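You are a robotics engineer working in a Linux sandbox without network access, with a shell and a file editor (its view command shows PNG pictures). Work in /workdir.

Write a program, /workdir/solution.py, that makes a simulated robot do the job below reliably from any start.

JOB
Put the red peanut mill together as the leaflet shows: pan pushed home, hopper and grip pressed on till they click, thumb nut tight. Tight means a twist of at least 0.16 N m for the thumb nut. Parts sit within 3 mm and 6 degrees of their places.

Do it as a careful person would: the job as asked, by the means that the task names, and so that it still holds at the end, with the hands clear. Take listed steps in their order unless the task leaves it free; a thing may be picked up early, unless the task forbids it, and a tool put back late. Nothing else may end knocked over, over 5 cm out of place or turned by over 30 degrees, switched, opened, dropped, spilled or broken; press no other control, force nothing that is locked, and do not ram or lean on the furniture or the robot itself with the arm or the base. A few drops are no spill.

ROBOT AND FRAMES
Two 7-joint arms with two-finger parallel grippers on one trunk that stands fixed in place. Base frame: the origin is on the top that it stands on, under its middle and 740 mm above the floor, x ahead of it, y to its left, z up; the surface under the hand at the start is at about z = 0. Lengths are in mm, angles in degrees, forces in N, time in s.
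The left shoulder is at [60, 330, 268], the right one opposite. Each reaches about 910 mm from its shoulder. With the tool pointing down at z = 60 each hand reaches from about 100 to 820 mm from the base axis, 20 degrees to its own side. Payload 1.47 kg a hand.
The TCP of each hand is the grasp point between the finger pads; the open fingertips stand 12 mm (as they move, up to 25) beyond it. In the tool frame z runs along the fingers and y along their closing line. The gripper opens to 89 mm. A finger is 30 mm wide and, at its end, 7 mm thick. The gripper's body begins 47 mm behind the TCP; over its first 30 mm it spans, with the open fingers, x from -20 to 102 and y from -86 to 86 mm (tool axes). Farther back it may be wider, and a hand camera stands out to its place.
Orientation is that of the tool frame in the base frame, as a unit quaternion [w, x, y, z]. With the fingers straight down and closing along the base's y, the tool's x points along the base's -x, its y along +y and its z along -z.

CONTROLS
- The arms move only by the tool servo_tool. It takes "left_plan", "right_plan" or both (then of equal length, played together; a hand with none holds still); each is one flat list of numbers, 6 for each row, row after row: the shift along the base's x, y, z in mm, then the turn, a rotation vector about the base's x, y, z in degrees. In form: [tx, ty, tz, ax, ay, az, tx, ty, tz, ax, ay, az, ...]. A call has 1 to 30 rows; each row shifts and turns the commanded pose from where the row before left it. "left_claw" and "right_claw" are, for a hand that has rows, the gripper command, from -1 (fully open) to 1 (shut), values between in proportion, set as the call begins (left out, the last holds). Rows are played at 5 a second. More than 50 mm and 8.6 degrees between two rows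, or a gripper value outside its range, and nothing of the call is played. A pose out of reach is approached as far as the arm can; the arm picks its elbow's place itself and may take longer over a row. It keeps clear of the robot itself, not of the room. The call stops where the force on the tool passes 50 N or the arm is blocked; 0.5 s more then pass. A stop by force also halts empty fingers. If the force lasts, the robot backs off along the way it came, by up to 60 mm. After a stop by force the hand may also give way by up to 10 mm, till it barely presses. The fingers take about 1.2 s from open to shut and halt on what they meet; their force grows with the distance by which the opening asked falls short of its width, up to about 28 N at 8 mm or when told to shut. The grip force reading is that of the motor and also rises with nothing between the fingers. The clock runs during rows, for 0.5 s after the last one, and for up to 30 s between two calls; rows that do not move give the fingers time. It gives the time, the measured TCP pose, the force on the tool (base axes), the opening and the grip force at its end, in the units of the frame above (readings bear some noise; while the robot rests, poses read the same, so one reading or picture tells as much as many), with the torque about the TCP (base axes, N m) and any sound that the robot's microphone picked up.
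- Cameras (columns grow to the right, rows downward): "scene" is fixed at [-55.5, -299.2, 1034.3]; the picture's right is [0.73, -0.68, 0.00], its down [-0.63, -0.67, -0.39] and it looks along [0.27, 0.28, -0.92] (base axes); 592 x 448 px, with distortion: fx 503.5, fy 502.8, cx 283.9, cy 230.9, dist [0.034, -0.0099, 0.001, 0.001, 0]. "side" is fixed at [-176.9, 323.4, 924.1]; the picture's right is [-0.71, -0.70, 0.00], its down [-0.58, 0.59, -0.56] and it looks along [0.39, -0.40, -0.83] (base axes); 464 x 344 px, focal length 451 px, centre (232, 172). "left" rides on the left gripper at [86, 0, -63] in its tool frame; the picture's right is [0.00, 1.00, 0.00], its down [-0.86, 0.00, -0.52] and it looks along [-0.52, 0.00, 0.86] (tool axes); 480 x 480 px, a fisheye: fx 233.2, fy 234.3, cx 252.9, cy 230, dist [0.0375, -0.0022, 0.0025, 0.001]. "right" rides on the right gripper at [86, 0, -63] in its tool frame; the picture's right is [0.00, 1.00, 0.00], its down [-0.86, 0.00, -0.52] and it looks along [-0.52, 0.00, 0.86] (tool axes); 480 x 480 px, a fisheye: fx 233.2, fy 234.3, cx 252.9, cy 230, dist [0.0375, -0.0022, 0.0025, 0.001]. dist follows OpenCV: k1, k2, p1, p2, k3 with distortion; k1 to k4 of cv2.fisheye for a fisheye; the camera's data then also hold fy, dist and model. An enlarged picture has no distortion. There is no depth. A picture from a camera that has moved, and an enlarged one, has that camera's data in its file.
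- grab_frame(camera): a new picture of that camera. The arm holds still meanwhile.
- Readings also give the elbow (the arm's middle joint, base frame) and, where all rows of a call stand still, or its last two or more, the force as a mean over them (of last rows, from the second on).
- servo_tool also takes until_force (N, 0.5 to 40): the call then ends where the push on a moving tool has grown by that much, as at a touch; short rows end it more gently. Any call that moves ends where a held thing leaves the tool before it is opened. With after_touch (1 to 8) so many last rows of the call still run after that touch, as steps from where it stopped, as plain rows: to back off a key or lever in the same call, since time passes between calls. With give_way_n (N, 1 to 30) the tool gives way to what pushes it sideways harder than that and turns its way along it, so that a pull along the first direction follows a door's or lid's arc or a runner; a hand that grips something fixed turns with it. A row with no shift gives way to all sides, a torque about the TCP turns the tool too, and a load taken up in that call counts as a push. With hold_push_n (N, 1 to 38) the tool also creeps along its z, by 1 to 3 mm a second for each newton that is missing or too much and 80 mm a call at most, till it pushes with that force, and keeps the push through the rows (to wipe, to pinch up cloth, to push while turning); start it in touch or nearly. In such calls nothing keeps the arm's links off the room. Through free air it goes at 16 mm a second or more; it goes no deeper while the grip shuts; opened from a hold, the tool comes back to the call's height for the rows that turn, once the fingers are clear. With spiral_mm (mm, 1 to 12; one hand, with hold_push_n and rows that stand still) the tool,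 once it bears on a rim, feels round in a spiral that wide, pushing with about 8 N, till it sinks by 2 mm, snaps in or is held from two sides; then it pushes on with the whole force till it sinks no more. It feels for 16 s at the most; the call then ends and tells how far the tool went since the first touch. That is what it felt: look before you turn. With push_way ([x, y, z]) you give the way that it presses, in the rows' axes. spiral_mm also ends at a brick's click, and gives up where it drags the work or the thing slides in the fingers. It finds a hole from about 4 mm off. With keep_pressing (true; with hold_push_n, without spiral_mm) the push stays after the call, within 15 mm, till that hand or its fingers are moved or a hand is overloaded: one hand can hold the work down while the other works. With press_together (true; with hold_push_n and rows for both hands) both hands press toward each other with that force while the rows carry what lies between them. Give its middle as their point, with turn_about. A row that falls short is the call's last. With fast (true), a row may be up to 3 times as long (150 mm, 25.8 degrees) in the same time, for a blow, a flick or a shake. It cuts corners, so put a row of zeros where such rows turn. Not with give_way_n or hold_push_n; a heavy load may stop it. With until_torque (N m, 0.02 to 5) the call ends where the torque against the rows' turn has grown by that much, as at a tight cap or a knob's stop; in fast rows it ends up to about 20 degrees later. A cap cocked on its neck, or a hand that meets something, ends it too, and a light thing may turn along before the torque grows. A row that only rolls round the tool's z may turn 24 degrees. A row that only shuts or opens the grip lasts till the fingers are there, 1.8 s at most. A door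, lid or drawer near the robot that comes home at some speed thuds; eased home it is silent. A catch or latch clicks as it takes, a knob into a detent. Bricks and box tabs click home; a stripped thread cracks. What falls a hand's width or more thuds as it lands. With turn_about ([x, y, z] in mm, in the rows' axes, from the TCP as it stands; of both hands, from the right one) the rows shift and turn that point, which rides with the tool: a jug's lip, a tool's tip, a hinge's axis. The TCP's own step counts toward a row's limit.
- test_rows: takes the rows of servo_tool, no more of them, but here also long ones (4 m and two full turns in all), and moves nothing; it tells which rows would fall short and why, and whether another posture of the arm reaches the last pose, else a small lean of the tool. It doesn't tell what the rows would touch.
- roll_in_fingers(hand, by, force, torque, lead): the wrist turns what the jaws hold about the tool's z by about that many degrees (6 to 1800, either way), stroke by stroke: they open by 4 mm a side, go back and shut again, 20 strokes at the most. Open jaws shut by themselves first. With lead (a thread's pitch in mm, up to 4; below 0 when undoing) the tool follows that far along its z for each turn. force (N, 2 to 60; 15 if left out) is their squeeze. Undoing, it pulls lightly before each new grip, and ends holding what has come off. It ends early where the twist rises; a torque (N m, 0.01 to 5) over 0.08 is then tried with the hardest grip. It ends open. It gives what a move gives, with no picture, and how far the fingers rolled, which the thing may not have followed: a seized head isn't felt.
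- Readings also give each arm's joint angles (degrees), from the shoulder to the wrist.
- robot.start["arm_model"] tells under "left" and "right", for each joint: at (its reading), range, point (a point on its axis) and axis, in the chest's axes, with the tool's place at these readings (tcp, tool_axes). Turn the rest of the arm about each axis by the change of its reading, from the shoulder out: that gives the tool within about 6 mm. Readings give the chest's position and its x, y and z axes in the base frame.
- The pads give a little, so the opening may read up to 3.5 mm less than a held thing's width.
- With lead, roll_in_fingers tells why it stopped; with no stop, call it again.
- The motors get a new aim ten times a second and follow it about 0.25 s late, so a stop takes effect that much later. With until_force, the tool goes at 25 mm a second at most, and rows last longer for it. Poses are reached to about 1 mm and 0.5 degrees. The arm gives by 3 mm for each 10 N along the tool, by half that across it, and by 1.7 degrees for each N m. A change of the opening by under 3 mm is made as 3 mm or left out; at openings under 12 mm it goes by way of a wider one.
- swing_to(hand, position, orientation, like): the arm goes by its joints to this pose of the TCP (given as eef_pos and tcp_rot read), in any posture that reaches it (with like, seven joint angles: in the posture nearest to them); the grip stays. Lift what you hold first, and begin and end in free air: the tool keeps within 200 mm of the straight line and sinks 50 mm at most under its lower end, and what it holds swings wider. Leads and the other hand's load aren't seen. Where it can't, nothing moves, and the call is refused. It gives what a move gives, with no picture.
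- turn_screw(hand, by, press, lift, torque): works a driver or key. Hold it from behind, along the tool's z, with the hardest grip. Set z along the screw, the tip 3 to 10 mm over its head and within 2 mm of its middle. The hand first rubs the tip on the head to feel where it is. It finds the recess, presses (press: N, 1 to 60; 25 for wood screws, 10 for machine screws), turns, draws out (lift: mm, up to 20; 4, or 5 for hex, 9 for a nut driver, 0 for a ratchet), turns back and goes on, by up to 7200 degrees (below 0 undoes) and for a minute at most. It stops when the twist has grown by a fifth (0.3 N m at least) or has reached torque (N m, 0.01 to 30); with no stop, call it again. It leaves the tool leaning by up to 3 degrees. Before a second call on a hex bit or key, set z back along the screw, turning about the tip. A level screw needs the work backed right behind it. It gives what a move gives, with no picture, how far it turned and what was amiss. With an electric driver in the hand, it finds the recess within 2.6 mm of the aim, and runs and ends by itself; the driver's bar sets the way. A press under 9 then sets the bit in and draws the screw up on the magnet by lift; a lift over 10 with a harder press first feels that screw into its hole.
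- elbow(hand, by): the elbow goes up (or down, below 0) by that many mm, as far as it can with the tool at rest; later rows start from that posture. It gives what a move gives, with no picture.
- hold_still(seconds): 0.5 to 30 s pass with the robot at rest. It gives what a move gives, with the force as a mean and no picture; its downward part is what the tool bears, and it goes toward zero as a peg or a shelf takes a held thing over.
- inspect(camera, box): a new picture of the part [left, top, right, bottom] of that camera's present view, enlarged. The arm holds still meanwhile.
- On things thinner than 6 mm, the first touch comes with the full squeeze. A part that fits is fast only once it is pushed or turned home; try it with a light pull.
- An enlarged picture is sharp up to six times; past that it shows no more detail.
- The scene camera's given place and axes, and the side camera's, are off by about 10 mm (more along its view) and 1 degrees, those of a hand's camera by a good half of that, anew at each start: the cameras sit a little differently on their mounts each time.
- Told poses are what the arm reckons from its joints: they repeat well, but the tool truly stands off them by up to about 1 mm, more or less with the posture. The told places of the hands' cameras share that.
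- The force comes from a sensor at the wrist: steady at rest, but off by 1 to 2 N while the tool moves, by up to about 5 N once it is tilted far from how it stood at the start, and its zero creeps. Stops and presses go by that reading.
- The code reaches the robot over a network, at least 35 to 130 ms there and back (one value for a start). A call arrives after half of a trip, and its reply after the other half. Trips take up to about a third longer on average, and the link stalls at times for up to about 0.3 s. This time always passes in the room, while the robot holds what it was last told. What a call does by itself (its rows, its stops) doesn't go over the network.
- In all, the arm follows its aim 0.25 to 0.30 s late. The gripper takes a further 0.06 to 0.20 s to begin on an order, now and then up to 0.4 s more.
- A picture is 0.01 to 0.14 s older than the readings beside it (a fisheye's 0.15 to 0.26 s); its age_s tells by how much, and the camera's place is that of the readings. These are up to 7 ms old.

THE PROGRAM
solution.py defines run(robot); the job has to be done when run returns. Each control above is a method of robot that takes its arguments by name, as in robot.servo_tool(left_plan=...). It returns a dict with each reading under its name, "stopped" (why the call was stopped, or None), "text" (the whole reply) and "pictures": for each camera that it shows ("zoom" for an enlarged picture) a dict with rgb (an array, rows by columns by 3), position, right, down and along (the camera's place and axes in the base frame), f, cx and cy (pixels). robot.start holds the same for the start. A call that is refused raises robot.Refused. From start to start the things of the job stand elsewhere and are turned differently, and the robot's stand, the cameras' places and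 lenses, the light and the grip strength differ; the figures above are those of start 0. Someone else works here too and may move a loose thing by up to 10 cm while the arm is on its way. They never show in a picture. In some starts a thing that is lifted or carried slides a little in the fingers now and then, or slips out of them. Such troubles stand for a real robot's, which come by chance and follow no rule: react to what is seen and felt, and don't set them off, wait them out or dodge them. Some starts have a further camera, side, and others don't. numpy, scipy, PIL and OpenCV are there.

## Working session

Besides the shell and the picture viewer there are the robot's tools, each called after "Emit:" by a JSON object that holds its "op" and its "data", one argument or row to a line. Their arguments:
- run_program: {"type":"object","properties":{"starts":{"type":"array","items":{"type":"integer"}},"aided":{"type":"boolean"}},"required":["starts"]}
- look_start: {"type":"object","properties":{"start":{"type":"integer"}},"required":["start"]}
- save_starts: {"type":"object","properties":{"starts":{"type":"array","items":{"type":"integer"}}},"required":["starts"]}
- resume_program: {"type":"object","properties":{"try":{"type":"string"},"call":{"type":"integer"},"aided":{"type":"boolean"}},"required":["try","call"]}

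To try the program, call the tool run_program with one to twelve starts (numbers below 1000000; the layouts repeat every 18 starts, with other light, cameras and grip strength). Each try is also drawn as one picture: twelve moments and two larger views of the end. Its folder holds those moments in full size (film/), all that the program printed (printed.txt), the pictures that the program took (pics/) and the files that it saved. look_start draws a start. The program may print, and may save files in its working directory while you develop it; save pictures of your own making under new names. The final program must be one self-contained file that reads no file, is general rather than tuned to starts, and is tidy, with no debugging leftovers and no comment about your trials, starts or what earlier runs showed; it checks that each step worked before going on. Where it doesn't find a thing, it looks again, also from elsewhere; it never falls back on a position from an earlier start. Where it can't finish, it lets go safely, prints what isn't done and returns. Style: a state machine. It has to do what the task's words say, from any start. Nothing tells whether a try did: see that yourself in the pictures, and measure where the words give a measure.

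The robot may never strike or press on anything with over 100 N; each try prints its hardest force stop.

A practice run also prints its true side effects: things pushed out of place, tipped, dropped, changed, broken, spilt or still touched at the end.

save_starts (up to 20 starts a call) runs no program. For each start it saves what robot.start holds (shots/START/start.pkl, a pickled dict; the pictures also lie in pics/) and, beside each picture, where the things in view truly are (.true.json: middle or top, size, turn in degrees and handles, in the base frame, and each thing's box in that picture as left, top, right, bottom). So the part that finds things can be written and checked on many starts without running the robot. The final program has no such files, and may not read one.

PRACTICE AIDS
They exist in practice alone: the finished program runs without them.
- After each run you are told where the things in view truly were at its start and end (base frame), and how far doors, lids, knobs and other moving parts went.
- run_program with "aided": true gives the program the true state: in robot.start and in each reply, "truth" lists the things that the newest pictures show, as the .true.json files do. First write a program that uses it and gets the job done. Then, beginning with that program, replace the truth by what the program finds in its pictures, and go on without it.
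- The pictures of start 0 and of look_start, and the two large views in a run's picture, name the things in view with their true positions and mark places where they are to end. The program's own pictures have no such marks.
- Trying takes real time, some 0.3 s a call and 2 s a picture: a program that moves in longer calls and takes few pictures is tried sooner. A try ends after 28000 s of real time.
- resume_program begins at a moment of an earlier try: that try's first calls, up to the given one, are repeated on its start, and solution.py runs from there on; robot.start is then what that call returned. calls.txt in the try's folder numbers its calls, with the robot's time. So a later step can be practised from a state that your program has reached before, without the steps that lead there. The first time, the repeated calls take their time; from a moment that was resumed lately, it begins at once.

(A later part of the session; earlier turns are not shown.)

```bash
cd /workdir && cat src/e_space.py src/f_find.py src/g1_world.py src/g2_locate.py
```

```text
# ---------------------------------------------------------------- keeping clear

def fill(x0, x1, y0, y1, z0, z1, radius, margin):
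    """Rows of a centre and a radius: spheres that fill a box, and a margin round it."""
    rows = [np.linspace(a + 0.8 * radius, b - 0.8 * radius, 1 + int(np.ceil((b - a - 1.6 * radius) / 1.4 / radius)))
            if b - a > 2 * radius else [(a + b) / 2] for a, b in ((x0, x1), (y0, y1), (z0, z1))]
    return np.array([(*centre, radius + margin) for centre in itertools.product(*rows)])


PAD_BALLS = np.vstack([fill(-15, 15, 0, 7, -9, 0, 3.5, 0.3), fill(-15, 15, 0, 12.5, -38, -7, 6.25, 0.5)])
SHELL_BALLS = np.vstack([fill(-24, 28, -52, 52, -72, -47, 9, 2), fill(-32, 34, -54, 54, -160, -68, 22, 3),
                         fill(73, 110, -13, 13, -102, -63, 10, 4), fill(35, 75, -12, 12, -130, -95, 14, 3),
                         fill(-57, -30, -25, 25, -125, -80, 13.5, 3), fill(-38, 38, -52, 52, -185, -145, 25, 3)])
HULL_BALLS = np.array([(0, 25, -5, 38), (0, -25, -5, 38), (0, 50, -60, 42), (0, -50, -60, 42), (0, 0, -115, 66),
                       (88, 0, -84, 34), (-42, 0, -102, 36), (0, 0, -165, 54)], float)


def pad_balls(opening):
    pad = PAD_BALLS + (0, opening / 2, fingertip(opening), 0)
    return np.vstack([pad, pad * (1, -1, 1, 1)])


def shell_balls(opening):
    """The gripper behind its pads."""
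    knuckle = [np.interp(opening, (0, 44, 89), values) for values in ((0, 0, 0), (39, 58, 74), (-42, -52, -68))]
    links = np.c_[np.linspace((0, opening / 2 + 15, fingertip(opening) - 40), knuckle, 4), np.full(4, 15.0)]
    return np.vstack([links, links * (1, -1, 1, 1), SHELL_BALLS])


def gripper_balls(opening):
    return np.vstack([pad_balls(opening), shell_balls(opening)])


@functools.cache
def body_balls(body):
    balls = fill(*np.ravel([body.low, body.high], "F"), 5.5, 1)
    return balls[body.distance(balls[:, :3]) < 2]


def carried(poses, balls):
    """The spheres at each of the poses."""
    poses = np.reshape(poses, (-1, 4, 4))
    centres = balls[:, :3] @ poses[:, :3, :3].transpose(0, 2, 1) + poses[:, None, :3, 3]
    return np.concatenate([centres, np.broadcast_to(balls[:, 3:], (len(poses), len(balls), 1))], 2)


def room_among(things, balls, most=25.0):
    """For each set of spheres, how far it is from the things (body, pose), up to a limit."""
    centres, radii = balls[..., :3].reshape(-1, 3), balls[..., 3].ravel()
    room = np.full(len(radii), float(most))
    for group in (np.flatnonzero(radii <= 18), np.flatnonzero(radii > 18)):
        if len(group):
            points, size = centres[group], radii[group]
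            limit = size.max() + most
            low, high = points.min(0) - limit, points.max(0) + limit
            for body, at in things:
                middle, half = apply(at, body.centre), np.abs(at[:3, :3]) @ (body.high - body.centre)
                if np.all((middle + half > low) & (middle - half < high)):
                    room[group] = np.minimum(room[group], body.distance(apply(inv(at), points), limit) - size)
    return room.reshape(balls.shape[:2]).min(1)


def room_between(balls, others):
    """For each set of spheres, how far it is from the other spheres."""
    others = others if others.ndim == 3 else others[None]
    apart = np.linalg.norm(balls[:, :, None, :3] - others[:, None, :, :3], axis=3)
    return (apart - balls[:, :, None, 3] - others[:, None, :, 3]).min((1, 2))


def whole_arm(arm, q):
    tools, links = arm.balls(q)
    return np.concatenate([links, carried(tools, HULL_BALLS)], 1)


def arm_room(arm, q, things):
    """How far the links are from the things, and the wrist and hand from the upper arm and the other shoulder."""
    balls = whole_arm(arm, q)
    return np.min([room_among(things, balls[:, 3:11]), room_between(balls[:, 8:], balls[:, :3]) + 10,
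                   room_between(balls[:, 8:], balls[:, :1] * (1, -1, 1, 1))], 0)


def reach(arm, ways, things):
    """For each way (poses that the tool goes through) the least strain, and the posture to begin it in."""
    costs, firsts = np.full(len(ways), np.inf), np.zeros((len(ways), 7))
    wrists = ways[:, :, :3, 3] - arm.WRIST * ways[:, :, :3, 2]
    near = np.flatnonzero(np.linalg.norm(wrists - arm.points[0], axis=2).max(1) < 720)
    if not len(near):
        return costs, firsts
    index, first = arm.postures(ways[near, 0])
    index, q, cost = near[index], first, np.zeros(len(first))
    for station in range(ways.shape[1]):
        if not len(q):
            return costs, firsts
        q, reached = arm.solve(ways[index, station], q, 8)
        room, freedom = arm_room(arm, q, things), arm.freedom(q) if ways.shape[1] > 1 else 1
        cost = np.maximum(cost, arm.strain(q) + np.maximum(0, 20 - room) / 15 + np.maximum(0, 0.3 - freedom) * 20)
        good = reached & (arm.margin(q) > 4) & (room > 3) & (freedom > 0.14)
        index, first, q, cost = index[good], first[good], q[good], cost[good]
    order = np.argsort(-cost)
    costs[index[order]], firsts[index[order]] = cost[order], first[order]
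    return costs, firsts


class Router:
    """Finds swings that take an arm from one posture to another, clear of the things and the other arm."""

    def __init__(self, arm, things, balls, other):
        self.arm, self.things, self.balls, self.other = arm, things, balls, other

    def room(self, q):
        hand = room_among(self.things, carried(self.arm.chain(q)[0], self.balls))
        apart = room_between(whole_arm(self.arm, q), self.other)
        return np.min([hand, arm_room(self.arm, q, self.things) + 8, apart], 0)

    def clear(self, a, b):
        """Whether the swing keeps its distance; near its ends it needs no more than they have."""
        for spacing in (12.0, 1.5):
            q = np.linspace(a, b, 3 + int(np.abs(b - a).max() / spacing))
            room, tcp = self.room(q), self.arm.chain(q)[0][:, :3, 3]
            needed = [room[end] - 2 + 0.12 * np.linalg.norm(tcp - tcp[end], axis=1) for end in (0, -1)]
            if np.any(room < np.minimum(np.minimum(*needed), 16)):
                return False
        return True

    def raised(self, q, heights):
        tool = self.arm.chain(q)[0][0]
        higher, reached = self.arm.solve(np.array([shift(z=h) @ tool for h in heights]), q, 16, 0.3)
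        return [each for each in higher[reached & (self.room(higher) > 12)] if self.clear(q, each)]

    def pieces(self, a, b):
        """The swing cut into pieces that neither sag nor stray far from a straight line."""
        tcp = self.arm.chain(np.linspace(a, b, 13))[0][:, :3, 3]
        stray = np.linalg.norm(np.cross(tcp - tcp[0], unit(tcp[-1] - tcp[0])), axis=1).max()
        if stray < 120 and tcp[:, 2].min() > min(tcp[0, 2], tcp[-1, 2]) - 25 and np.abs(b - a).max() < 170:
            return [b]
        return self.pieces(a, (a + b) / 2) + self.pieces((a + b) / 2, b)

    def stops(self, start, goal):
        """Lists of postures to go by, the plainest first."""
        yield []
        ups, downs = (self.raised(q, (50, 110, 190, 280)) for q in (start, goal))
        pairs = itertools.product([[]] + [[q] for q in ups], [[]] + [[q] for q in downs])
        lifts = sorted((a + b for a, b in pairs), key=lambda way: sum(self.arm.chain(q)[0][0, 2, 3] for q in way))
        yield from lifts[1:]
        a, b = (ups or [start])[-1], (downs or [goal])[-1]
        middles = (a + b) / 2 + np.random.default_rng(0).normal(size=(300, 7)) * (35, 25, 25, 25, 35, 30, 40)
        low = self.arm.chain(middles)[0][:, 2, 3] < 600
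        middles = middles[low & (self.arm.margin(middles) > 3) & (self.room(middles) > 20)]
        for middle in sorted(middles, key=lambda q: np.linalg.norm(q - (a + b) / 2))[:60]:
            yield ups[-1:] + [middle] + downs[-1:]

    def route(self, start, goal):
        for stops in self.stops(start, goal):
            legs = list(itertools.pairwise([start, *stops, goal]))
            if all(self.clear(*leg) for leg in legs):
                return [q for leg in legs for q in self.pieces(*leg)]
        return None


# ---------------------------------------------------------------- finding things

BENCH = np.array([(-80.0, -640.0), (720.0, 640.0)])


def around(point, reach):
    return point[:2] + np.array([(-reach, -reach), (reach, reach)])


class Chart:
    """The edges of some views, sorted by direction and laid onto level planes over the table."""

    CELL, LEVEL, WAYS = 2.0, 4.0, 8

    def __init__(self, views, heights=(0, 8, 16), bounds=BENCH):
        """Things are sought within the bounds, with their lowest points at the heights."""
        self.views, self.heights, self.low = views, heights, bounds[0]
        self.size = tuple(((bounds[1] - bounds[0]) / self.CELL).astype(int))
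        self.sheets = [sheet for sheet in map(self.flatten, views) if sheet]
        self.layers = {}

    def flatten(self, view):
        """A view's edges as if they lay on the table, on a grid of 1 mm."""
        def grid(low, high, cell):
            xy = np.stack(np.meshgrid(*(np.arange(a, b, cell) for a, b in zip(low, high))), 2)
            uv = view.project(np.c_[xy.reshape(-1, 2), np.zeros(xy.size // 2)])
            return xy, uv.reshape(xy.shape).astype(np.float32), view.covers(uv).reshape(xy.shape[:2])

        xy, _, seen = grid(self.low - 60, self.low + np.array(self.size) * self.CELL + 60, 10)
        if not seen.any():
            return None
        low = xy[seen].min(0) - 10
        _, uv, seen = grid(low, xy[seen].max(0) + 10, 1)
        zoom = view.scale(np.r_[xy.mean((0, 1)), 0])
        tones = cv2.GaussianBlur(view.tones(), (0, 0), max(0.5, 0.5 * zoom))
        flat = cv2.GaussianBlur(cv2.remap(tones, uv, None, cv2.INTER_LINEAR), (0, 0), 0.7)
        gx, gy = (cv2.Sobel(flat, cv2.CV_32F, *d, scale=1 / 8) for d in ((1, 0), (0, 1)))
        xx, xy, yy = ((a * b).sum(2) for a, b in ((gx, gx), (gx, gy), (gy, gy)))
        noise = np.clip(np.median(np.sqrt(xx + yy)[seen]), 0.004, 0.012)
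        ways = []
        for c, s in arc(1, 0, 180, count=self.WAYS + 1)[:-1]:
            across = c * c * xx + 2 * c * s * xy + s * s * yy
            strength = np.sqrt(np.maximum(0, across - 6 * (xx + yy - across) - 2 * noise ** 2))
            ways.append(cv2.dilate((250 * seen * strength / (strength + 4 * noise)).astype(np.uint8), np.ones((3, 3))))
        return view.eye, low, ways, seen.astype(np.uint8)

    def layer(self, level):
        if level not in self.layers:
            total, most = np.zeros((2, self.WAYS, *self.size[::-1]), np.uint16)
            count = np.zeros(self.size[::-1], np.uint16)
            for eye, low, ways, seen in self.sheets:
                grow = eye[2] / (eye[2] - level * self.LEVEL)
                warp = np.c_[np.eye(2) * grow * self.CELL, eye[:2] + (self.low - eye[:2]) * grow - low]
                laid = [cv2.warpAffine(m, warp, self.size, flags=cv2.INTER_LINEAR | cv2.WARP_INVERSE_MAP)
                        for m in ways + [seen]]
                total, most, count = total + laid[:-1], np.maximum(most, laid[:-1]), count + laid[-1]
            self.layers[level] = ((most + total // np.maximum(count, 1)) // 2).astype(np.uint8)
        return self.layers[level]

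    def match(self, rows):
        """How well edges (rows of a point and a direction) fit when shifted to each cell."""
        total = np.zeros(self.size[::-1], np.uint16)
        cells = np.rint(rows[:, :3] / (self.CELL, self.CELL, self.LEVEL)).astype(int)
        ways = np.rint(np.arctan2(rows[:, 3], -rows[:, 4]) / np.pi * self.WAYS).astype(int) % self.WAYS
        width, height = self.size
        for (x, y, level), way in zip(cells, ways):
            if abs(x) < width and abs(y) < height:
                total[max(0, -y):height - max(0, y), max(0, -x):width - max(0, x)] += \
                    self.layer(level)[way, max(0, y):height + min(0, y), max(0, x):width + min(0, x)]
        return total.astype(np.float32) / (250 * len(rows))

    def search(self, body, attitude, yaws, count, allowed=None):
        """The best matches of a body that rests in an attitude, as scores and poses."""
        rest = shift(z=-body.lowest(attitude)) @ attitude
        rest = pose(-apply(rest, body.centre) * (1, 1, 0)) @ rest
        eye = apply(inv(rest), (0, 0, 450))
        rows = body.edges(eye)
        rows = rows[~body.hides(rows[:, :3], eye) & (np.abs(rows[:, 3:] @ rest[2, :3]) < 0.75)]
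        rows = rows[np.random.default_rng(0).permutation(len(rows))[:70 if len(yaws) > 6 else 200]]
        placings = [shift(z=z) @ turn(EZ, yaw) @ rest for yaw in yaws for z in self.heights]
        best, which = np.zeros(self.size[::-1], np.float32), np.zeros(self.size[::-1], int)
        for i, T in enumerate(placings):
            score = self.match(np.c_[apply(T, rows[:, :3]), rows[:, 3:] @ T[:3, :3].T])
            which[score > best] = i
            best = np.maximum(best, score)
        y, x = np.nonzero((best >= cv2.dilate(best, np.ones((9, 9)))) & (best > 0.3 * best.max()))
        poses = np.array([pose((*(self.low + self.CELL * np.array(cell)), 0)) @ placings[i]
                          for *cell, i in zip(x, y, which[y, x])]).reshape(-1, 4, 4)
        order = np.argsort(-best[y, x])
        if allowed and len(order):
            order = order[allowed(poses[order])]
        return [(float(best[y[i], x[i]]), poses[i]) for i in order[:count]]


def best_views(views, point, things):
    """The three sharpest of the views that have a point well in sight."""
    def shows(view):
        hidden = any(body.hides(apply(inv(at), [point]), apply(inv(at), view.eye))[0] for body, at in things)
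        return view.covers(view.project(point), 14 * view.scale(point))[0] and not hidden

    return sorted(filter(shows, views), key=lambda view: -view.scale(point))[:3]


def best_fit(body, guesses, views, spread, others=(), **options):
    fits = [Fit([(body, np.eye(4))], guess, views, spread, others, **options) for guess in guesses]
    return max(fits, key=lambda fit: fit.evidence)


# ---------------------------------------------------------------- what is known of the bench

UPRIGHT = np.eye(4)
FIXTURES = [(TABLE, UPRIGHT), (STAND, UPRIGHT), (FOOT, shift(60, 330)), (FOOT, shift(60, -330)),
            (Body([block(-600, 900, 690, 1200, 0, 1200, False)]), UPRIGHT)]
BACK_WALL = Body([block(193, 400, -1200, 1200, 0, 1200, False), block(-35, 400, -1200, 1200, 600, 1200, False)])
CLUTTER = Body([block(-90, 900, 570, 1200, 0, 130, False), block(-90, 900, -1200, -570, 0, 130, False)])
UNSEEN = [(BACK_WALL, shift(450)),
          (Body([Prism([[(440, 0), (900, 0), (900, 270), (586, 270)]], -900, 900, False)]), turn(EX, 90))]
PARTS_TOP = 105.0
PARTS_LAYER = Body([block(60, 900, -900, 900, 0, PARTS_TOP, False)])
FLOOR = (TABLE, BODIES["board"], BODIES["fittings"])


class World:
    def __init__(self):
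        self.mill = self.board = self.leaflet = None
        self.loose = {}
        self.seats = {"mill": np.eye(4)}
        self.square = 0.0

    def assembly(self, without=None):
        """The mill and what is on it, in the mill's frame."""
        return [(BODIES[name], seat) for name, seat in self.seats.items() if name != without]

    def mounted(self, without=None):
        return [(body, self.mill @ seat) for body, seat in self.assembly(without)]

    def seat(self, name):
        """Where a part goes now: the crank follows the auger's square and the grip the crank's pin."""
        if name == "crank":
            return SEATS[name] @ turn(EZ, self.square)
        if name == "grip":
            return self.seats["crank"] @ inv(SEATS["crank"]) @ SEATS[name]
        return SEATS[name]

    def turn_crank(self, place):
        """Notes the crank's pose in the mill's frame; the grip goes along."""
        if "grip" in self.seats:
            self.seats["grip"] = place @ inv(self.seats["crank"]) @ self.seats["grip"]
        self.seats["crank"] = place

    def furniture(self):
        if self.board is None or self.leaflet is None:
            return FIXTURES + UNSEEN
        return FIXTURES + [(BODIES["board"], self.board), (BODIES["fittings"], self.board),
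                           (CLUTTER, shift(y=self.board[1, 3])), (BODIES["leaflet"], self.leaflet),
                           (BACK_WALL, self.leaflet @ turn(EX, -90))]

    def strewn(self, without=None):
        return [(BODIES[name], at) for name, at in self.loose.items() if name != without]

    def things(self, without=None):
        """Everything that is known to stand on the bench."""
        return self.furniture() + self.strewn(without) + self.mounted(without)

    def hazards(self):
        """What a swinging arm keeps clear of: it stays above any place where a part might lie."""
        if self.mill is None:
            return self.furniture() + [(PARTS_LAYER, UPRIGHT), (PARTS_LAYER, shift(z=80))]
        return self.things() + [(PARTS_LAYER, UPRIGHT)]


def level(T, height):
    """The pose set upright at a height."""
    return pose((*T[:2, 3], height)) @ turn(EZ, heading(T[:3, 0]))


def find_mill(views, assembly):
    body, fits = BODIES["mill"], []
    for view in views:
        red = (view.rgb[..., 0] > 2.0 * view.rgb[..., 1] + 8) & (view.rgb[..., 2] > 0.7 * view.rgb[..., 1])
        if red.mean() > 0.02:
            for _, guess in Chart([view], [BOARD_TOP]).search(body, UPRIGHT, range(0, 360, 5), 2):
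                if view.covers(view.project(apply(guess, body.centre)), 40)[0]:
                    fits += [Fit(assembly, guess @ turn(EZ, spin), [view], (5, 5, 8, 0.8, 0.8, 3))
                             for spin in (0, 90, 180, 270)]
    fit = max(fits, key=lambda fit: fit.score, default=None)
    return level(fit.pose, BOARD_TOP) if fit and fit.score > 0.3 else None


def find_furniture(views, others):
    """The poses of the board and of the leaflet behind it."""
    chart = Chart(views, [0])
    matches = chart.search(BODIES["board"], UPRIGHT, np.arange(-102, -78, 0.5), 3)
    board = best_fit(BODIES["board"], [at for _, at in matches], views, (4, 4, 0, 0, 0, 0.7), others, play=2)

    def behind(poses):
        gaps = np.array([apply(inv(board.pose) @ at, [(0, -210, 0), (0, 210, 0)])[:, 1].min() for at in poses]) - 140
        return (gaps > 12) & (gaps < 150)

    lower_edge = Body([block(-1, 1, -210, 210, 0, 2)], 4.0)
    matches = chart.search(lower_edge, UPRIGHT, np.arange(-8, 8.1, 0.5), 3, behind)
    guesses = [at @ shift(y=y) @ turn(EX, 90) for _, at in matches for y in (-20, 0, 20)]
    leaflet = best_fit(BODIES["leaflet"], guesses, views, (2, 7, 0, 0, 0, 0.5), others, play=2)
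    if min(board.score, leaflet.score) < 0.3:
        raise Trouble("the board or the leaflet wasn't made out")
    return board.pose, leaflet.pose


# How a part is likely to lie, and how else it may come to rest: the axis and the angle of its tilt,
# and the step of its turns about the vertical. The parts that are easiest to tell come first.
RESTS = {"pan": [(EY, 0, 5)], "hopper": [(EY, 0, 360)], "cover": [(EY, 0, 360)], "crank": [(EY, 0, 5)],
         "burr": [(EY, 0, 15)], "auger": [(EY, 0, 360), (EY, 90, 8)], "nut": [(EY, 0, 360), (EY, 45, 30)],
         "grip": [(EY, 83, 15)]}
TUMBLES = {"pan": [(EY, 180, 5), (EY, 90, 5), (EY, -90, 5)], "hopper": [(EY, 90, 8)],
           "cover": [(EY, 180, 360), (EY, 90, 10)], "crank": [(EY, 190, 5), (EX, 90, 5), (EX, -90, 5)],
           "burr": [(EY, 180, 15), (EX, 90, 10)], "auger": [], "nut": [(EY, 180, 360), (EY, 90, 15)],
           "grip": [(EY, 0, 360)]}

# The middle of each part's plainest outline: turned over about it, the part looks much the same.
CORES = {"pan": (0, 37.5, 18), "burr": (0, 0, 12), "auger": (0, 0, 41), "hopper": (0, 0, 28), "cover": (0, 0, 12.5),
         "crank": (37.5, 0, 5), "nut": (0, 0, 9.5), "grip": (0, 0, 19)}


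def lookalikes(name, place):
    """The poses that a part's pose may have been mistaken for."""
    turns = [(EX, 180)] * (name != "hopper") + [(EY, 180), (EZ, 180)] * (name in ("pan", "crank"))
    turns += [(EZ, spin) for spin in range(30, 180, 30) if name == "burr"]
    return [place @ turn(axis, degrees, CORES[name]) for axis, degrees in turns]


def find_part(name, chart, world, count, tumbled):
    """Fits of a part, the best first, at places that nothing else takes up."""
    body, things, fits = BODIES[name], world.things(name), []
    core = body_balls(body) * (1, 1, 1, 0)
    core = core[body.distance(core[:, :3]) < 0.5]
    solids = [(each, at) for each, at in things if each not in FLOOR]

    def free(poses):
        middles = (poses @ np.r_[body.centre, 1])[:, :3]
        taken = [np.all(np.abs(apply(inv(at), middles) - each.centre) < each.high - each.centre, 1)
                 for each, at in world.strewn(name)]
        return (room_among(solids, carried(poses, core)) > -1.5) & ~np.any(taken, 0)

    for axis, tilt, step in RESTS[name] + TUMBLES[name] * tumbled:
        for score, guess in chart.search(body, turn(axis, tilt), range(0, 360, step), count, free):
            clear = best_views(chart.views, apply(guess, body.centre), solids)
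            fit = Fit([(body, UPRIGHT)], guess, clear, (2.5, 2.5, 3, 9, 9, 4), things)
            fits.append((score * (fit.score - 0.2) * np.sqrt(fit.points / len(fit.scores)), fit))
    return [fit for _, fit in sorted(fits, key=lambda pair: -pair[0]) if fit.score > 0.15]
```

```bash
cd /workdir && cat src/h_scout.py src/i_plan.py
```

```text
# ---------------------------------------------------------------- moving and looking

class Scout:
    """Moves the arms through free air and looks at things."""

    def __init__(self, rig, world):
        self.rig, self.world = rig, world
        self.load = dict.fromkeys(HANDS)

    def balls(self, hand):
        balls = gripper_balls(self.rig.opening(hand))
        if self.load[hand]:
            name, grasp, _ = self.load[hand]
            balls = np.vstack([balls, carried(inv(grasp), body_balls(BODIES[name]))[0]])
        return balls

    def arm_balls(self, hand):
        return whole_arm(self.rig.arms[hand], self.rig.joints(hand))[0]

    def travel(self, hand, posture):
        """Swings to a posture; tells whether there was a way."""
        router = Router(self.rig.arms[hand], self.world.hazards(), self.balls(hand), self.arm_balls(other(hand)))
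        route = router.route(self.rig.joints(hand), posture)
        try:
            return route is not None and all(self.rig.swing(hand, stop) for stop in route)
        except Refusal:
            return False

    def aim(self, hand, point, distances, slants, dislike=None, shun=None):
        """Points the camera at a point; slant is the line of sight's angle from the vertical.

        dislike gives a cost for each camera place; shun are spheres that the arm has to leave room for.
        """
        arm, mount, things = self.rig.arms[hand], self.rig.mounts[hand], self.world.hazards()
        sight = unit(mount[:3, :3] @ (0, -0.3, 1))
        tools = np.array([pose(point) @ tool_down((0, 0, 0), yaw, slant - angle(sight, EZ)) @
                          pose(-mount[:3, 3] - distance * sight)
                          for yaw in range(0, 360, 20) for slant in slants for distance in distances])
        tools = tools[room_among(things, carried(tools, self.balls(hand))) > 20]
        if not len(tools):
            return False
        costs, postures = reach(arm, tools[:, None], things)
        others = self.arm_balls(other(hand))
        others = others if shun is None else np.vstack([others, shun])
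        costs[room_between(whole_arm(arm, postures), others) < 25] = np.inf
        eyes = (tools @ mount)[:, :3, 3]
        line = point + np.linspace(0.25, 1, 16)[:, None] * (eyes - point)[:, None]
        line = np.concatenate([line, np.full((*line.shape[:2], 1), 6.0)], 2)
        screens = [(body, at) for body, at in things if body is not PARTS_LAYER]
        costs += 3 * (room_among(screens, line) < 0) + 3 * (room_between(line, others) < -10)
        costs += np.abs(postures - self.rig.joints(hand)).max(1) / 400 + (dislike(eyes) if dislike else 0)
        return any(self.travel(hand, postures[i]) for i in np.argsort(costs)[:5] if np.isfinite(costs[i]))

    def retire(self, hand):
        """Takes an arm out to its own side."""
        return self.aim(hand, np.array([330, 400 * side(hand), 0.0]), [380, 440], (0, 12))

    def lookout(self, point):
        """The hand that is to look at a point; the other arm goes aside if it is near."""
        hand = HANDS[int(point[1] < 0)]
        hand = other(hand) if self.load[hand] else hand
        if np.linalg.norm((self.arm_balls(other(hand))[7:, :2] - point[:2]), axis=1).min() < 280:
            self.retire(other(hand))
        return hand

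    def overview(self, hand, x, y):
        """A view of a patch of the table with the tool's pose, if the hand can get there."""
        point = np.array([x, y, 0.0])
        if not self.aim(hand, point, [400], (-8, 0, 8, 16), lambda eyes: np.hypot(*(eyes - point)[:, :2].T) / 150):
            return []
        return [(hand, self.rig.tool(hand), self.rig.look(hand, point, 220))]

    def sweep(self):
        """Overviews of the whole bench."""
        for hand in HANDS + HANDS[:1]:
            if abs(self.rig.tool(hand)[1, 3]) < 300:
                self.retire(hand)
        shots = []
        for hand in HANDS:
            shots += [shot for x, y in ((400, 110), (140, 110), (150, 370), (400, 370))
                      for shot in self.overview(hand, x, y * side(hand))]
        return shots

    def views_round(self, point):
        """Overviews of the surroundings of a point."""
        hand = self.lookout(point)
        return [view for aside in (-60, 60) for _, _, view in self.overview(hand, point[0], point[1] + aside)]

    def calibrate(self, hand):
        """Finds out how the camera truly sits on the hand, from the mill as seen from several sides."""
        sightings = []
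        for bearing, slant in ((0, 45), (-70, 40), (70, 40), (180, 8)):
            point = apply(self.world.mill, (0, -15, 60))
            wanted = turn(EZ, bearing + 90 * side(hand))[:2, 0]
            if self.aim(hand, point, [270, 320], [slant], lambda eyes: -8 * unit((eyes - point)[:, :2]) @ wanted):
                view = self.rig.look(hand, point, 115)
                fit = Fit(self.world.assembly(), self.world.mill, [view], (9, 9, 9, 0.8, 0.8, 2))
                if fit.score > 0.3:
                    sightings.append((self.rig.tool(hand), fit))
        self.retire(hand)
        if len(sightings) < 3:
            raise Trouble(f"the {hand} camera didn't see the mill from enough sides")
        mount, mill, miss = solve_mount(sightings, self.rig.mounts[hand], self.world.mill)
        if miss > 1.5:
            raise Trouble(f"the {hand} camera's views of the mill don't agree")
        self.rig.mounts[hand], self.world.mill = mount, mill

    def close_views(self, point, radius, front=(0, 0, 0)):
        """Two views of a point from different sides, and from its front if it has one."""
        views, hand = [], self.lookout(point)

        def dislike(eyes):
            lines = unit((eyes - point) * (1, 1, 0))
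            alike = sum(6 * np.abs(lines[:, :2] @ unit((view.eye - point)[:2]) + 0.3) for view in views)
            return alike + (eyes - point)[:, 2] / 60 + 8 * np.maximum(0, 0.3 - lines @ front)

        for _ in range(2):
            if self.aim(hand, point, [215, 260, 310], [22, 35], dislike):
                views.append(self.rig.look(hand, point, radius))
        return views

    def examine(self, name, guess, again=True):
        """Notes where a loose part lies if a close look finds it near the guess; tells whether it did."""
        self.world.loose.pop(name, None)
        body, point, things = BODIES[name], apply(guess, BODIES[name].centre), self.world.things(name)
        views = self.close_views(point, body.radius + 25)
        heights = body.lowest(guess) // 8 * 8 + np.array([-8, 0, 8, 16])
        chart = Chart(views, heights[heights >= 0], around(point, 90))
        guesses = [guess] + [fit.pose for fit in find_part(name, chart, self.world, 1, True)]
        fit = best_fit(body, guesses, views, (2, 2, 2, 7, 7, 4), things)
        for _ in range(3 if fit.score > 0.15 else 0):
            tilted = [fit.pose @ turn(axis, 16, body.centre) for axis in (EX, -EX, EY, -EY)]
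            rival = best_fit(body, tilted + lookalikes(name, fit.pose), views, (2, 2, 2, 6, 6, 4), things)
            if not rival.beats(fit, 0.015):
                break
            fit = rival
        if fit.score > 0.35 and np.linalg.norm(apply(fit.pose, body.centre) - point) > 22:
            return again and self.examine(name, fit.pose, False)
        if fit.score > 0.35 and min(fit.scores) > 0.22:
            self.world.loose[name] = fit.pose
        return name in self.world.loose

    def locate(self, name, chart, count=4, tumbled=True):
        """Looks closely at the places where the chart seems to show the part; tells whether it was at one."""
        visited = []
        for fit in find_part(name, chart, self.world, count, tumbled):
            point = apply(fit.pose, BODIES[name].centre)
            if len(visited) < count and all(np.linalg.norm(point - each) > 20 for each in visited):
                visited.append(point)
                if self.examine(name, fit.pose):
                    return True
        return False


# ---------------------------------------------------------------- choosing grasps and ways

ALL_ROUND = tuple(range(0, 360, 15))
GAPE = 14.0
LIFT = 128.0
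ENTRY_HEIGHT = 184.0
CLEAR_HEIGHT = 260.0

# Where the pads may bear on a part: the contact's middle, its half height, the part's width there,
# the headings that the tool may take, and what it costs to hold the part there.
Hold = namedtuple("Hold", "middle span width headings cost")
HOLDS = {"pan": [Hold((0, -17, 22), 12, 14, (90, 270), 0), Hold((0, 14, 20), 15, 52, (90, 270), 0.3),
                 Hold((0, 38, 20), 15, 52, (90, 270), 0.6)],
         "burr": [Hold((0, 0, 18), 5, 51, ALL_ROUND, 0)],
         "auger": [Hold((0, 0, 69), 12, 18.8, ALL_ROUND, 0), Hold((0, 0, 41), 13, 30.6, ALL_ROUND, 2)],
         "hopper": [Hold((0, 0, 42), 14, 59, ALL_ROUND, 0)],
         "cover": [Hold((0, 0, 12), 4.5, 59, ALL_ROUND, 0)],
         "crank": [Hold((0, 0, 5), 5, 29, ALL_ROUND, 0), Hold((35, 0, 5), 5, 14, (0, 180), 0.8)],
         "nut": [Hold((0, 0, 9.5), 5.5, 26.8, ALL_ROUND, 0)],
         "grip": [Hold((0, 0, 27), 3.5, 29, ALL_ROUND, 0)]}

# The turn about its axis after which a part fits again, and how far from its seat it is lined up.
PERIODS = {"pan": 360, "burr": 180, "auger": 15, "hopper": 15, "cover": 15, "crank": 360, "nut": 15, "grip": 15}
GATES = {"pan": (0, -82, 1.5), "burr": (0, 0, 18), "auger": (0, 0, 108), "hopper": (0, 0, 18), "cover": (0, 0, 34),
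         "crank": (0, 0, 25), "nut": (0, 0, 16), "grip": (0, 0, 22)}

# Where the hand may leave a part, from its seat, and what that costs.
STOPS = {"pan": [((0, -short, 1.5), short / 60) for short in (0, 20, 40, 60)], "nut": [((0, 0, 9), 0)]}

# Where fingertips push a part home: the point, the direction, their opening, the tool's headings and its tilts.
Push = namedtuple("Push", "point way opening headings tilts")
PUSHES = {"pan": [Push((0, -30, 17), EY, 0, (0, 90, 180, 270), (-30, -15, 0, 15, 30, 45)),
                  Push((0, -10, 17), EY, 22, (90, 270), (-30, -15, 0, 15, 30))],
          "hopper": [Push((0, 0, 56), -EZ, 46, ALL_ROUND, (0,))], "grip": [Push((0, 0, 38), -EZ, 0, ALL_ROUND, (0,))]}

# The greatest tilt at which a part that is let go on the board still rights itself.
RIGHTING = {"pan": 60, "burr": 60, "auger": 15, "hopper": 30, "cover": 60, "crank": 75, "nut": 45, "grip": 15}

Grasp = namedtuple("Grasp", "name pose width")
Option = namedtuple("Option", "cost hand posture way detail")


@functools.cache
def grasp_table(name, hold):
    """Tool poses in the part's frame, with their costs, leans, headings and numbers for their kinds."""
    line = np.linspace(-hold.span, hold.span, 21)
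    table = []
    for kind, (lean, aside, depth) in enumerate(itertools.product(
            range(-165, 181, 15), (0, -7, 7, -12, 12), (1.5, 3, 4.5, 7, 11, 16))):
        tool = tool_down((0, 0, 0), 0, lean) @ shift(aside, 0, depth)
        x, _, z = apply(inv(tool), np.outer(line, EZ)).T
        borne = np.mean(np.clip(np.min([15 - np.abs(x), -z, 38 + z], 0) / 3, 0, 1)) * 2 * hold.span
        if borne > min(5.5, 0.9 * hold.span):
            cost = hold.cost + 8 / borne + abs(aside) / 60 + depth / 100 + (lean > 0) * 0.2
            table += [(pose(hold.middle) @ turn(EZ, yaw) @ tool @ shift(z=-fingertip(hold.width)), cost, lean, yaw, kind)
                      for yaw in hold.headings]
    return [np.array(column) for column in zip(*table)]


def raised(poses, offsets):
    poses = np.array(poses, float)
    poses[..., :3, 3] += offsets
    return poses


def approach(tools):
    """The ways down to some tool poses, the last stretch in the plane of the pads."""
    closing = tools[..., :3, 1]
    near = raised(tools, 50 * unit(EZ - closing[..., 2:] * closing))
    top = np.minimum(tools[..., 2, 3:] + LIFT, np.maximum(tools[..., 2, 3:] + 60, CLEAR_HEIGHT))
    return np.stack([raised(near, EZ * (top - near[..., 2, 3:])), near, tools], -3)


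def stations(ways, spacing=30.0):
    """Poses all along the ways, from their ends back."""
    yield ways[:, -1]
    for leg in reversed(range(ways.shape[1] - 1)):
        a, b = ways[:, leg + 1], ways[:, leg]
        count = int(np.ceil(np.linalg.norm((a - b)[:, :3, 3], axis=1).max(initial=0) / spacing))
        yield from (a + (b - a) * (i + 1) / count for i in range(count))


def tightness(costs, things, poses, balls, least, enough):
    """The costs, raised where the spheres come near the things at any of the poses."""
    extra = np.where(np.isfinite(costs), 0, np.inf)
    for at in poses:
        alive = np.flatnonzero(np.isfinite(extra))
        if len(alive):
            room = room_among(things, carried(at[alive], balls), enough)
            near = (np.maximum(0, enough - room) / (enough - least)) ** 2
            extra[alive] = np.maximum(extra[alive], np.where(room < least, np.inf, near))
    return costs + extra


def gripper_tightness(costs, things, ways, opening):
    costs = tightness(costs, things, stations(ways), pad_balls(opening), 1.0, 3.5)
    return tightness(costs, things, stations(ways), shell_balls(opening), 2, 12)


def grasp_tightness(costs, things, ways, width):
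    costs = tightness(costs, things, [ways[:, -1]], pad_balls(width), 0.8, 2.5)
    return gripper_tightness(costs, things, ways, width + GAPE)


def slant_cost(tools):
    """Fingers that point down are best; they never point upward."""
    down = -tools[:, 2, 2]
    return np.where(down > -0.2, 1.5 * (1 - down), np.inf)


def least_of(labels, costs):
    """For each entry, the least cost among those with its label."""
    least = np.full(labels.max() + 1, np.inf)
    np.minimum.at(least, labels, costs)
    return least[labels]


def leading(labels, costs, count):
    """Whether each entry is among the cheapest few of those with its label."""
    order = np.lexsort((costs, labels))
    rank = np.empty(len(order), int)
    rank[order] = np.arange(len(order)) - np.searchsorted(labels[order], labels[order])
    return (rank < count) & np.isfinite(costs)


def cheapest(options):
    return sorted(options, key=lambda option: option.cost)


class Planner:
    def __init__(self, arms, world):
        self.arms, self.world = arms, world

    def shared_reach(self, hand, ways, costs, attitudes, things):
        """The costs with the arm's strain, worked out once for each attitude of the tool."""
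        alive = np.flatnonzero(np.isfinite(costs))
        _, first, back = np.unique(attitudes[alive], return_index=True, return_inverse=True)
        costs = costs.copy()
        costs[alive] += reach(self.arms[hand], ways[alive[first]], things)[0][back]
        return costs

    def options(self, hands, ways, costs, things, details, most=48):
        """The cheapest of some ways that an arm can follow."""
        best = np.argsort(costs)[:min(most, np.isfinite(costs).sum())]
        return cheapest(Option(costs[i] + strain, hand, posture, ways[i], details[i]) for hand in hands
                        for i, strain, posture in zip(best, *reach(self.arms[hand], ways[best], things))
                        if strain < np.inf)

    def seating(self, name):
        """The part's paths into the mill with their costs; the crank is turned to its heading once it is on."""
        seat = self.world.seat(name)
        gate = seat @ pose(GATES[name])
        entry = raised(gate, EZ * (ENTRY_HEIGHT - gate[2, 3]))
        return [(self.world.mill @ np.array([entry, gate, seat @ pose(stop)] + [SEATS[name]] * (name == "crank")), cost)
                for stop, cost in STOPS.get(name, [((0, 0, 0), 0)])]

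    def lifting_costs(self, name, place, ways, width, costs):
        """What it costs to come down on a part and to lift it."""
        own = [(BODIES[name], place)]
        costs = tightness(costs + slant_cost(ways[:, -1]), own, [ways[:, -1]], pad_balls(width), -1.3, -1)
        costs = grasp_tightness(costs, self.world.things(name), ways, width)
        return tightness(costs, own, stations(ways), gripper_balls(width + GAPE), 2, 4)

    def fitting_costs(self, name, path, grasps, width, costs):
        """What it costs to bring a part along a path into the mill and to draw the hand away."""
        ways, things = path @ grasps[:, None], self.world.things(name)
        costs = costs + slant_cost(ways[:, -1])
        if name == "nut":
            costs[(grasps[:, 2, 2] > -0.998) | (np.hypot(*grasps[:, :2, 3].T) > 2.5)] = np.inf
        if name == "pan" and len(path) > 1:
            rest = [(body, at) for body, at in things if body is not BODIES["mill"]]
            costs += tightness(np.zeros(1), rest, stations(path[None]), body_balls(BODIES[name]), 2, 6)
            costs = gripper_tightness(costs, things, approach(ways[:, -1]), width + GAPE)
        return ways, grasp_tightness(costs, things, ways, width)

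    def picks(self, name, place, paths):
        """Ways to pick a part up with a grasp in which it can be brought along one of the paths."""
        return cheapest(option for hold in HOLDS[name] for option in self.picks_at(name, place, paths, hold))

    def picks_at(self, name, place, paths, hold):
        things = self.world.things(name)
        grasps, priors, leans, yaws, kinds = grasp_table(name, hold)
        attitudes, twins = leans * 360 + yaws, kinds * 360 + yaws % PERIODS[name]
        ways, kept = approach(place @ grasps), True

        def wanted(costs):
            return np.where(np.isfinite(least_of(twins, costs)), 0, np.inf)

        # The first round weighs only the ways' ends, and keeps the best few grasps of each attitude.
        for start in (2, 0):
            costs = self.lifting_costs(name, place, ways[:, start:], hold.width, np.where(kept, priors, np.inf))
            fittings = [self.fitting_costs(name, path[start:], grasps, hold.width, wanted(costs) + cost)
                        for path, cost in paths]
            kept = leading(attitudes, costs + least_of(twins, np.min([each for _, each in fittings], 0)), 2)
        for hand in HANDS:
            total = self.shared_reach(hand, ways, np.where(kept, costs, np.inf), attitudes, things)
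            total += least_of(twins, np.min([self.shared_reach(hand, inward, each + wanted(total), attitudes, things)
                                             for inward, each in fittings], 0))
            total[~leading(attitudes, total, 1)] = np.inf
            picking = reach(self.arms[hand], ways[best := np.argsort(total)[:16]], things)
            yield from (Option(total[i], hand, posture, ways[i], Grasp(name, grasps[i], hold.width))
                        for i, strain, posture in zip(best, *picking) if total[i] + strain < np.inf)

    def detours(self, name, place, surcharge):
        """Ways to pick a part up just to set it down better; the less the tool leans against it the better."""
        found = []
        for hold in HOLDS[name]:
            grasps, priors, leans, yaws, _ = grasp_table(name, hold)
            ways, kept = approach(place @ grasps), True
            for start, count in ((2, 2), (0, 1)):
                costs = np.where(kept, priors + np.abs(leans) / 25 + surcharge, np.inf)
                costs = self.lifting_costs(name, place, ways[:, start:], hold.width, costs)
                kept = leading(leans * 360 + yaws, costs, count)
            found += self.options(HANDS, ways, np.where(kept, costs, np.inf), self.world.things(name),
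                                  [Grasp(name, grasp, hold.width) for grasp in grasps], 250)
        return cheapest(found)

    def fittings(self, hand, grasp):
        """Ways to bring the held part into the mill."""
        name, found = grasp.name, []
        turns = np.array([turn(EZ, spin) for spin in range(0, 360, PERIODS[name])])
        for path, cost in self.seating(name):
            ways, costs = self.fitting_costs(name, path, turns @ grasp.pose, grasp.width, cost)
            found += self.options([hand], ways, costs, self.world.things(name), path @ turns[:, None])
        return cheapest(found)

    def free_spots(self, hand, body):
        """A few places on the board that are roomy and easy for a hand to reach."""
        things = [thing for thing in self.world.things() if thing[0] not in FLOOR[:2]]
        spots = apply(self.world.board, [(x, y, BOARD_TOP) for x in range(-260, 261, 20) for y in range(-100, 101, 20)])
        crowding = 60 - room_among(things, np.c_[spots, np.full(len(spots), body.radius)][:, None], 60)
        costs = crowding / 25 + np.linalg.norm(spots[:, :2] - (350, 150 * side(hand)), axis=1) / 150
        for _ in range(2):
            yield spots[best := costs.argmin()], costs[best]
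            costs[np.linalg.norm(spots - spots[best], axis=1) < 100] = np.inf

    def set_downs(self, hand, grasp):
        """Ways to set the held part down on the board, as nearly upright as the grasp allows."""
        body, things, paths, costs = BODIES[grasp.name], self.world.things(grasp.name), [], []
        tilts = {tilt: tilt / 6 for tilt in range(0, RIGHTING[grasp.name] + 1, 15)} | {90: 17, 180: 25}
        for (spot, crowding), tilt, sign in itertools.product(self.free_spots(hand, body), tilts, (1, -1)):
            lean = turn(grasp.pose[:3, 1] * (1, 1, 0), sign * tilt) @ pose(-body.centre)
            paths += [[pose(spot + (height - body.lowest(lean)) * EZ) @ turn(EZ, yaw) @ lean for height in (LIFT, 20, 0)]
                      for yaw in ALL_ROUND]
            costs += [crowding + tilts[tilt]] * len(ALL_ROUND)
        paths = np.array(paths)
        ways = paths @ grasp.pose
        costs = tightness(costs + slant_cost(ways[:, -1]), [thing for thing in things if thing[0] not in FLOOR[:2]],
                          [paths[:, -1]], body_balls(body), 3, 15)
        return self.options([hand], ways, grasp_tightness(costs, things, ways, grasp.width), things, paths, 100)

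    def pushes(self, name, short):
        """Ways to push a part home, or nearer to it, that stands short of its seat."""
        seat, things, found = self.world.mill @ self.world.seat(name), self.world.things(name), []
        for push, left in itertools.product(PUSHES[name], (0, 15, 35)[:1 + (short > 25) + (short > 45)]):
            tools = np.array([pose(push.point) @ turn(EX, tilt) @ tool_down((0, 0, 0), yaw) @
                              shift(z=-fingertip(push.opening)) for tilt in push.tilts for yaw in push.headings])
            for _ in range(20):
                overlap = -room_among([(BODIES[name], UPRIGHT)], carried(tools, pad_balls(push.opening)))
                tools = raised(tools, -np.outer(np.maximum(0, overlap), push.way))
            ready, end = (seat @ raised(tools, -push.way * back) for back in (short + 7, left))
            ways = np.concatenate([approach(ready)[:, ::2], end[:, None]], 1)
            costs = gripper_tightness(slant_cost(ready) / 3 + left / 15, things, ways, push.opening)
            costs = tightness(costs, [(BODIES[name], UPRIGHT)], [tools], shell_balls(push.opening), 2, 6)
            found += self.options(HANDS, ways, costs, things, [(push.opening, left)] * len(ways))
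        return cheapest(found)
```

```bash
cd /workdir && cat src/j_work.py
```

```text
# ---------------------------------------------------------------- handling parts

TOUCH = 7.0


class Worker(Scout):
    """Takes hold of parts, measures them against the mill and moves them near other things."""

    def __init__(self, rig, world):
        super().__init__(rig, world)
        self.exits = {hand: [] for hand in HANDS}

    def swept(self, option):
        arm = self.rig.arms[option.hand]
        return whole_arm(arm, arm.solve(option.way, option.posture, 12)[0]).reshape(-1, 4)

    def begin(self, options, opening=None):
        """Takes an arm to the start of the first of the options that it has a way to."""
        tried = []
        for option in options:
            hand = option.hand
            if any(hand == each.hand and np.abs(option.posture - each.posture).max() < 25 for each in tried):
                continue
            if opening and abs(opening(option) - self.rig.opening(hand)) > 2:
                self.rig.jaws(hand, opening(option))
            free = room_between(self.swept(option)[None], self.arm_balls(other(hand)))[0] > 40
            if free and self.travel(hand, option.posture):
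                return option
            if self.retire(other(hand)) or (self.retire(hand) and self.retire(other(hand))):
                if self.travel(hand, option.posture):
                    return option
            tried.append(option)
        raise Trouble("no way was found")

    def creep(self, hand, goal):
        """Goes straight to a pose until something is touched; tells whether the hand fell short."""
        touched = self.rig.move(hand, goal, 25, until_force=TOUCH)
        return gap(self.rig.tool(hand), goal)[0] > (2 if touched else 4)

    def ease(self, hand, goals, way, limit):
        """Goes through poses a small step apart, yielding to side forces, until the hand pushes along the
        way with the limit or something snaps in; tells whether that happened."""
        rig, aside = self.rig, np.zeros(3)
        zero, snaps = rig.force(hand), rig.snaps
        for goal in goals:
            stopped = rig.move(hand, raised(goal, aside), 25, until_force=limit + 4)
            force = rig.force(hand) - zero
            if stopped or -force @ way > limit or rig.snaps > snaps:
                return True
            across = force - (force @ way) * way
            aside += 0.1 * across * (np.linalg.norm(across) > 1.5)
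        return False

    def withdraw(self, hand):
        """Goes back out by the way that the hand came in."""
        while self.exits[hand]:
            goal = self.exits[hand].pop()
            if all(self.rig.move(hand, goal, until_force=15) for _ in range(2)):
                raise Trouble(f"the {hand} hand was caught on its way out")

    def let_go(self, hand):
        grasp, self.load[hand] = self.load[hand], None
        self.rig.jaws(hand, grasp.width + GAPE)
        self.withdraw(hand)

    def holding(self, hand):
        return self.load[hand] is not None and -5 < self.rig.opening(hand) - self.load[hand].width < 3

    def check_hold(self, hand):
        if not self.holding(hand):
            raise Trouble(f"the {self.load[hand].name} isn't in the {hand} hand")

    def held(self, hand):
        return self.rig.tool(hand) @ inv(self.load[hand].pose)

    def confirm(self, hand, name, place):
        """Where a part lies, by a look from the hand that is about to take it."""
        body, things = BODIES[name], self.world.things(name)
        views = [self.rig.look(hand, apply(place, body.centre), body.radius + 15)]
        fit = best_fit(body, [place], views, (2.5, 2.5, 0.4, 0.7, 0.7, 2.5), things)
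        if fit.points < 60:
            return place
        if fit.score < 0.42:
            rival = best_fit(body, [place], views, (12, 12, 0.4, 0.7, 0.7, 12), things)
            if fit.score < 0.25 or rival.beats(fit, 0.08):
                raise Trouble(f"the {name} isn't where it was")
        return fit.pose

    def take(self, options, place):
        """Shuts a hand on a part; tells which hand."""
        option = self.begin(options, lambda option: option.detail.width + GAPE)
        hand, grasp = option.hand, option.detail
        self.exits[hand] = []
        for station in (1, 2):
            place = self.confirm(hand, grasp.name, place)
            way = approach(place @ grasp.pose)
            self.exits[hand].append(way[station - 1])
            if self.creep(hand, way[station]):
                raise Trouble(f"the {hand} hand met something on its way to the {grasp.name}")
        self.rig.jaws(hand, 0)
        self.load[hand] = grasp
        self.check_hold(hand)
        return hand

    def watch(self, hand, point, tool, shun, front):
        """Sets the other hand's camera where it sees a point from another side than this hand's will."""
        own = unit((tool @ self.rig.mounts[hand])[:3, 3] - point)

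        def dislike(eyes):
            lines = unit(eyes - point)
            return (4 * (lines @ own) ** 2 + 6 * (lines @ tool[:3, 1]) ** 2 + 2 * lines[:, 2] +
                    8 * np.maximum(0, 0.2 - lines @ front) + np.linalg.norm(eyes - point, axis=1) / 100)

        return self.aim(other(hand), point, [260, 320, 400], [30, 47, 62], dislike, shun)

    def anchor(self, views, point, name, place):
        """Sets the cameras' poses right by the mill as their views show it, the named part aside."""
        world, part = self.world, [(BODIES[name], place)]
        found = [(view, Fit(world.assembly(name), world.mill, [view], (1.5, 1.5, 1, 0.2, 0.2, 0.5), part,
                            apply(inv(world.mill), point))) for view in views]
        sure = [fit for _, fit in found if fit.points > 150]
        drifts = [np.hypot(*(apply(fit.pose @ inv(world.mill), point) - point)[:2]) for fit in sure if fit.score > 0.25]
        if sure and max(drifts, default=np.inf) > 3.5:
            raise Moved("the mill isn't where it was")
        if len(sure) == 2 and min(fit.score for fit in sure) > 0.3:
            world.mill = level(blend(sure[0].pose, sure[1].pose, 0.5), BOARD_TOP)
        for view, fit in found:
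            if fit.score > 0.25:
                view.camera = world.mill @ inv(fit.pose) @ view.camera
        if "crank" in world.seats and name in ("nut", "grip") and len(views) > 1:
            others = [thing for thing in world.mounted(name) if thing[0] is not BODIES["crank"]] + part
            fit = best_fit(BODIES["crank"], [world.mill @ world.seats["crank"]], views, (0.6, 0.6, 0.6, 1, 1.2, 3),
                           others, pivot=np.zeros(3), play=0.2, frame=world.mill)
            if fit.score < 0.25:
                raise Moved("the crank isn't as it was")
            world.turn_crank(inv(world.mill) @ fit.pose)

    def measure(self, hand, cameras, point, radius, at_mill):
        """Finds out how the part sits in the hand."""
        self.check_hold(hand)
        grasp, held = self.load[hand], self.held(hand)
        views = [self.rig.look(camera, point, radius) for camera in cameras]
        if at_mill:
            self.anchor(views, point, grasp.name, held)
        tool = self.rig.tool(hand)

        def fitted(pivots, spread):
            guesses = [tool @ turn(EY, pivot, (0, 0, 12)) @ inv(grasp.pose) for pivot in pivots]
            return best_fit(BODIES[grasp.name], guesses, views, spread, self.world.things(grasp.name),
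                            pivot=apply(grasp.pose, (0, 0, 12)), play=0.2, frame=tool)

        fit = fitted([0], (2.5, 1.2, 2.5, 1.5, 4, 1.5))
        if fit.score < 0.42:
            rival = fitted([0, -15, 15, -30, 30], (5, 1.2, 5, 2, 7, 2))
            fit = rival if rival.beats(fit, 0.04) else fit
        if fit.score < 0.25:
            raise Trouble(f"the {grasp.name} wasn't made out in the {hand} hand")
        self.load[hand] = grasp._replace(pose=inv(fit.pose) @ tool)

    def swivel(self, hand):
        """Turns the held crank about the rod till it points as the leaflet shows."""
        world = self.world
        for _ in range(4):
            start, off = self.rig.tool(hand), heading((inv(world.mill) @ self.held(hand))[:3, 0])
            if abs(off) > 0.8:
                spins = np.linspace(0, -off, 2 + int(abs(off) / 4))[1:]
                self.ease(hand, [turn(EZ, spin, world.mill[:3, 3]) @ start for spin in spins], -EZ, 8)
        world.square = 0.0
        world.turn_crank(SEATS["crank"] @ turn(EZ, heading((inv(world.mill) @ self.held(hand))[:3, 0])))
        self.exits[hand] = [shift(z=55) @ self.rig.tool(hand)]

    def screw_down(self, hand):
        """Rolls the held nut on until it is tight; tells whether it is."""
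        for _ in range(6):
            reply = self.rig.call("roll_in_fingers", hand=hand, by=1800, lead=1.0, torque=0.25, force=20)
            self.rig.aims[hand], self.rig.settled = self.rig.tool(hand), False
            self.exits[hand] = [shift(z=55) @ self.rig.tool(hand)]
            if reply["stopped"]:
                return "torque asked for" in reply["stopped"]
        return False
```

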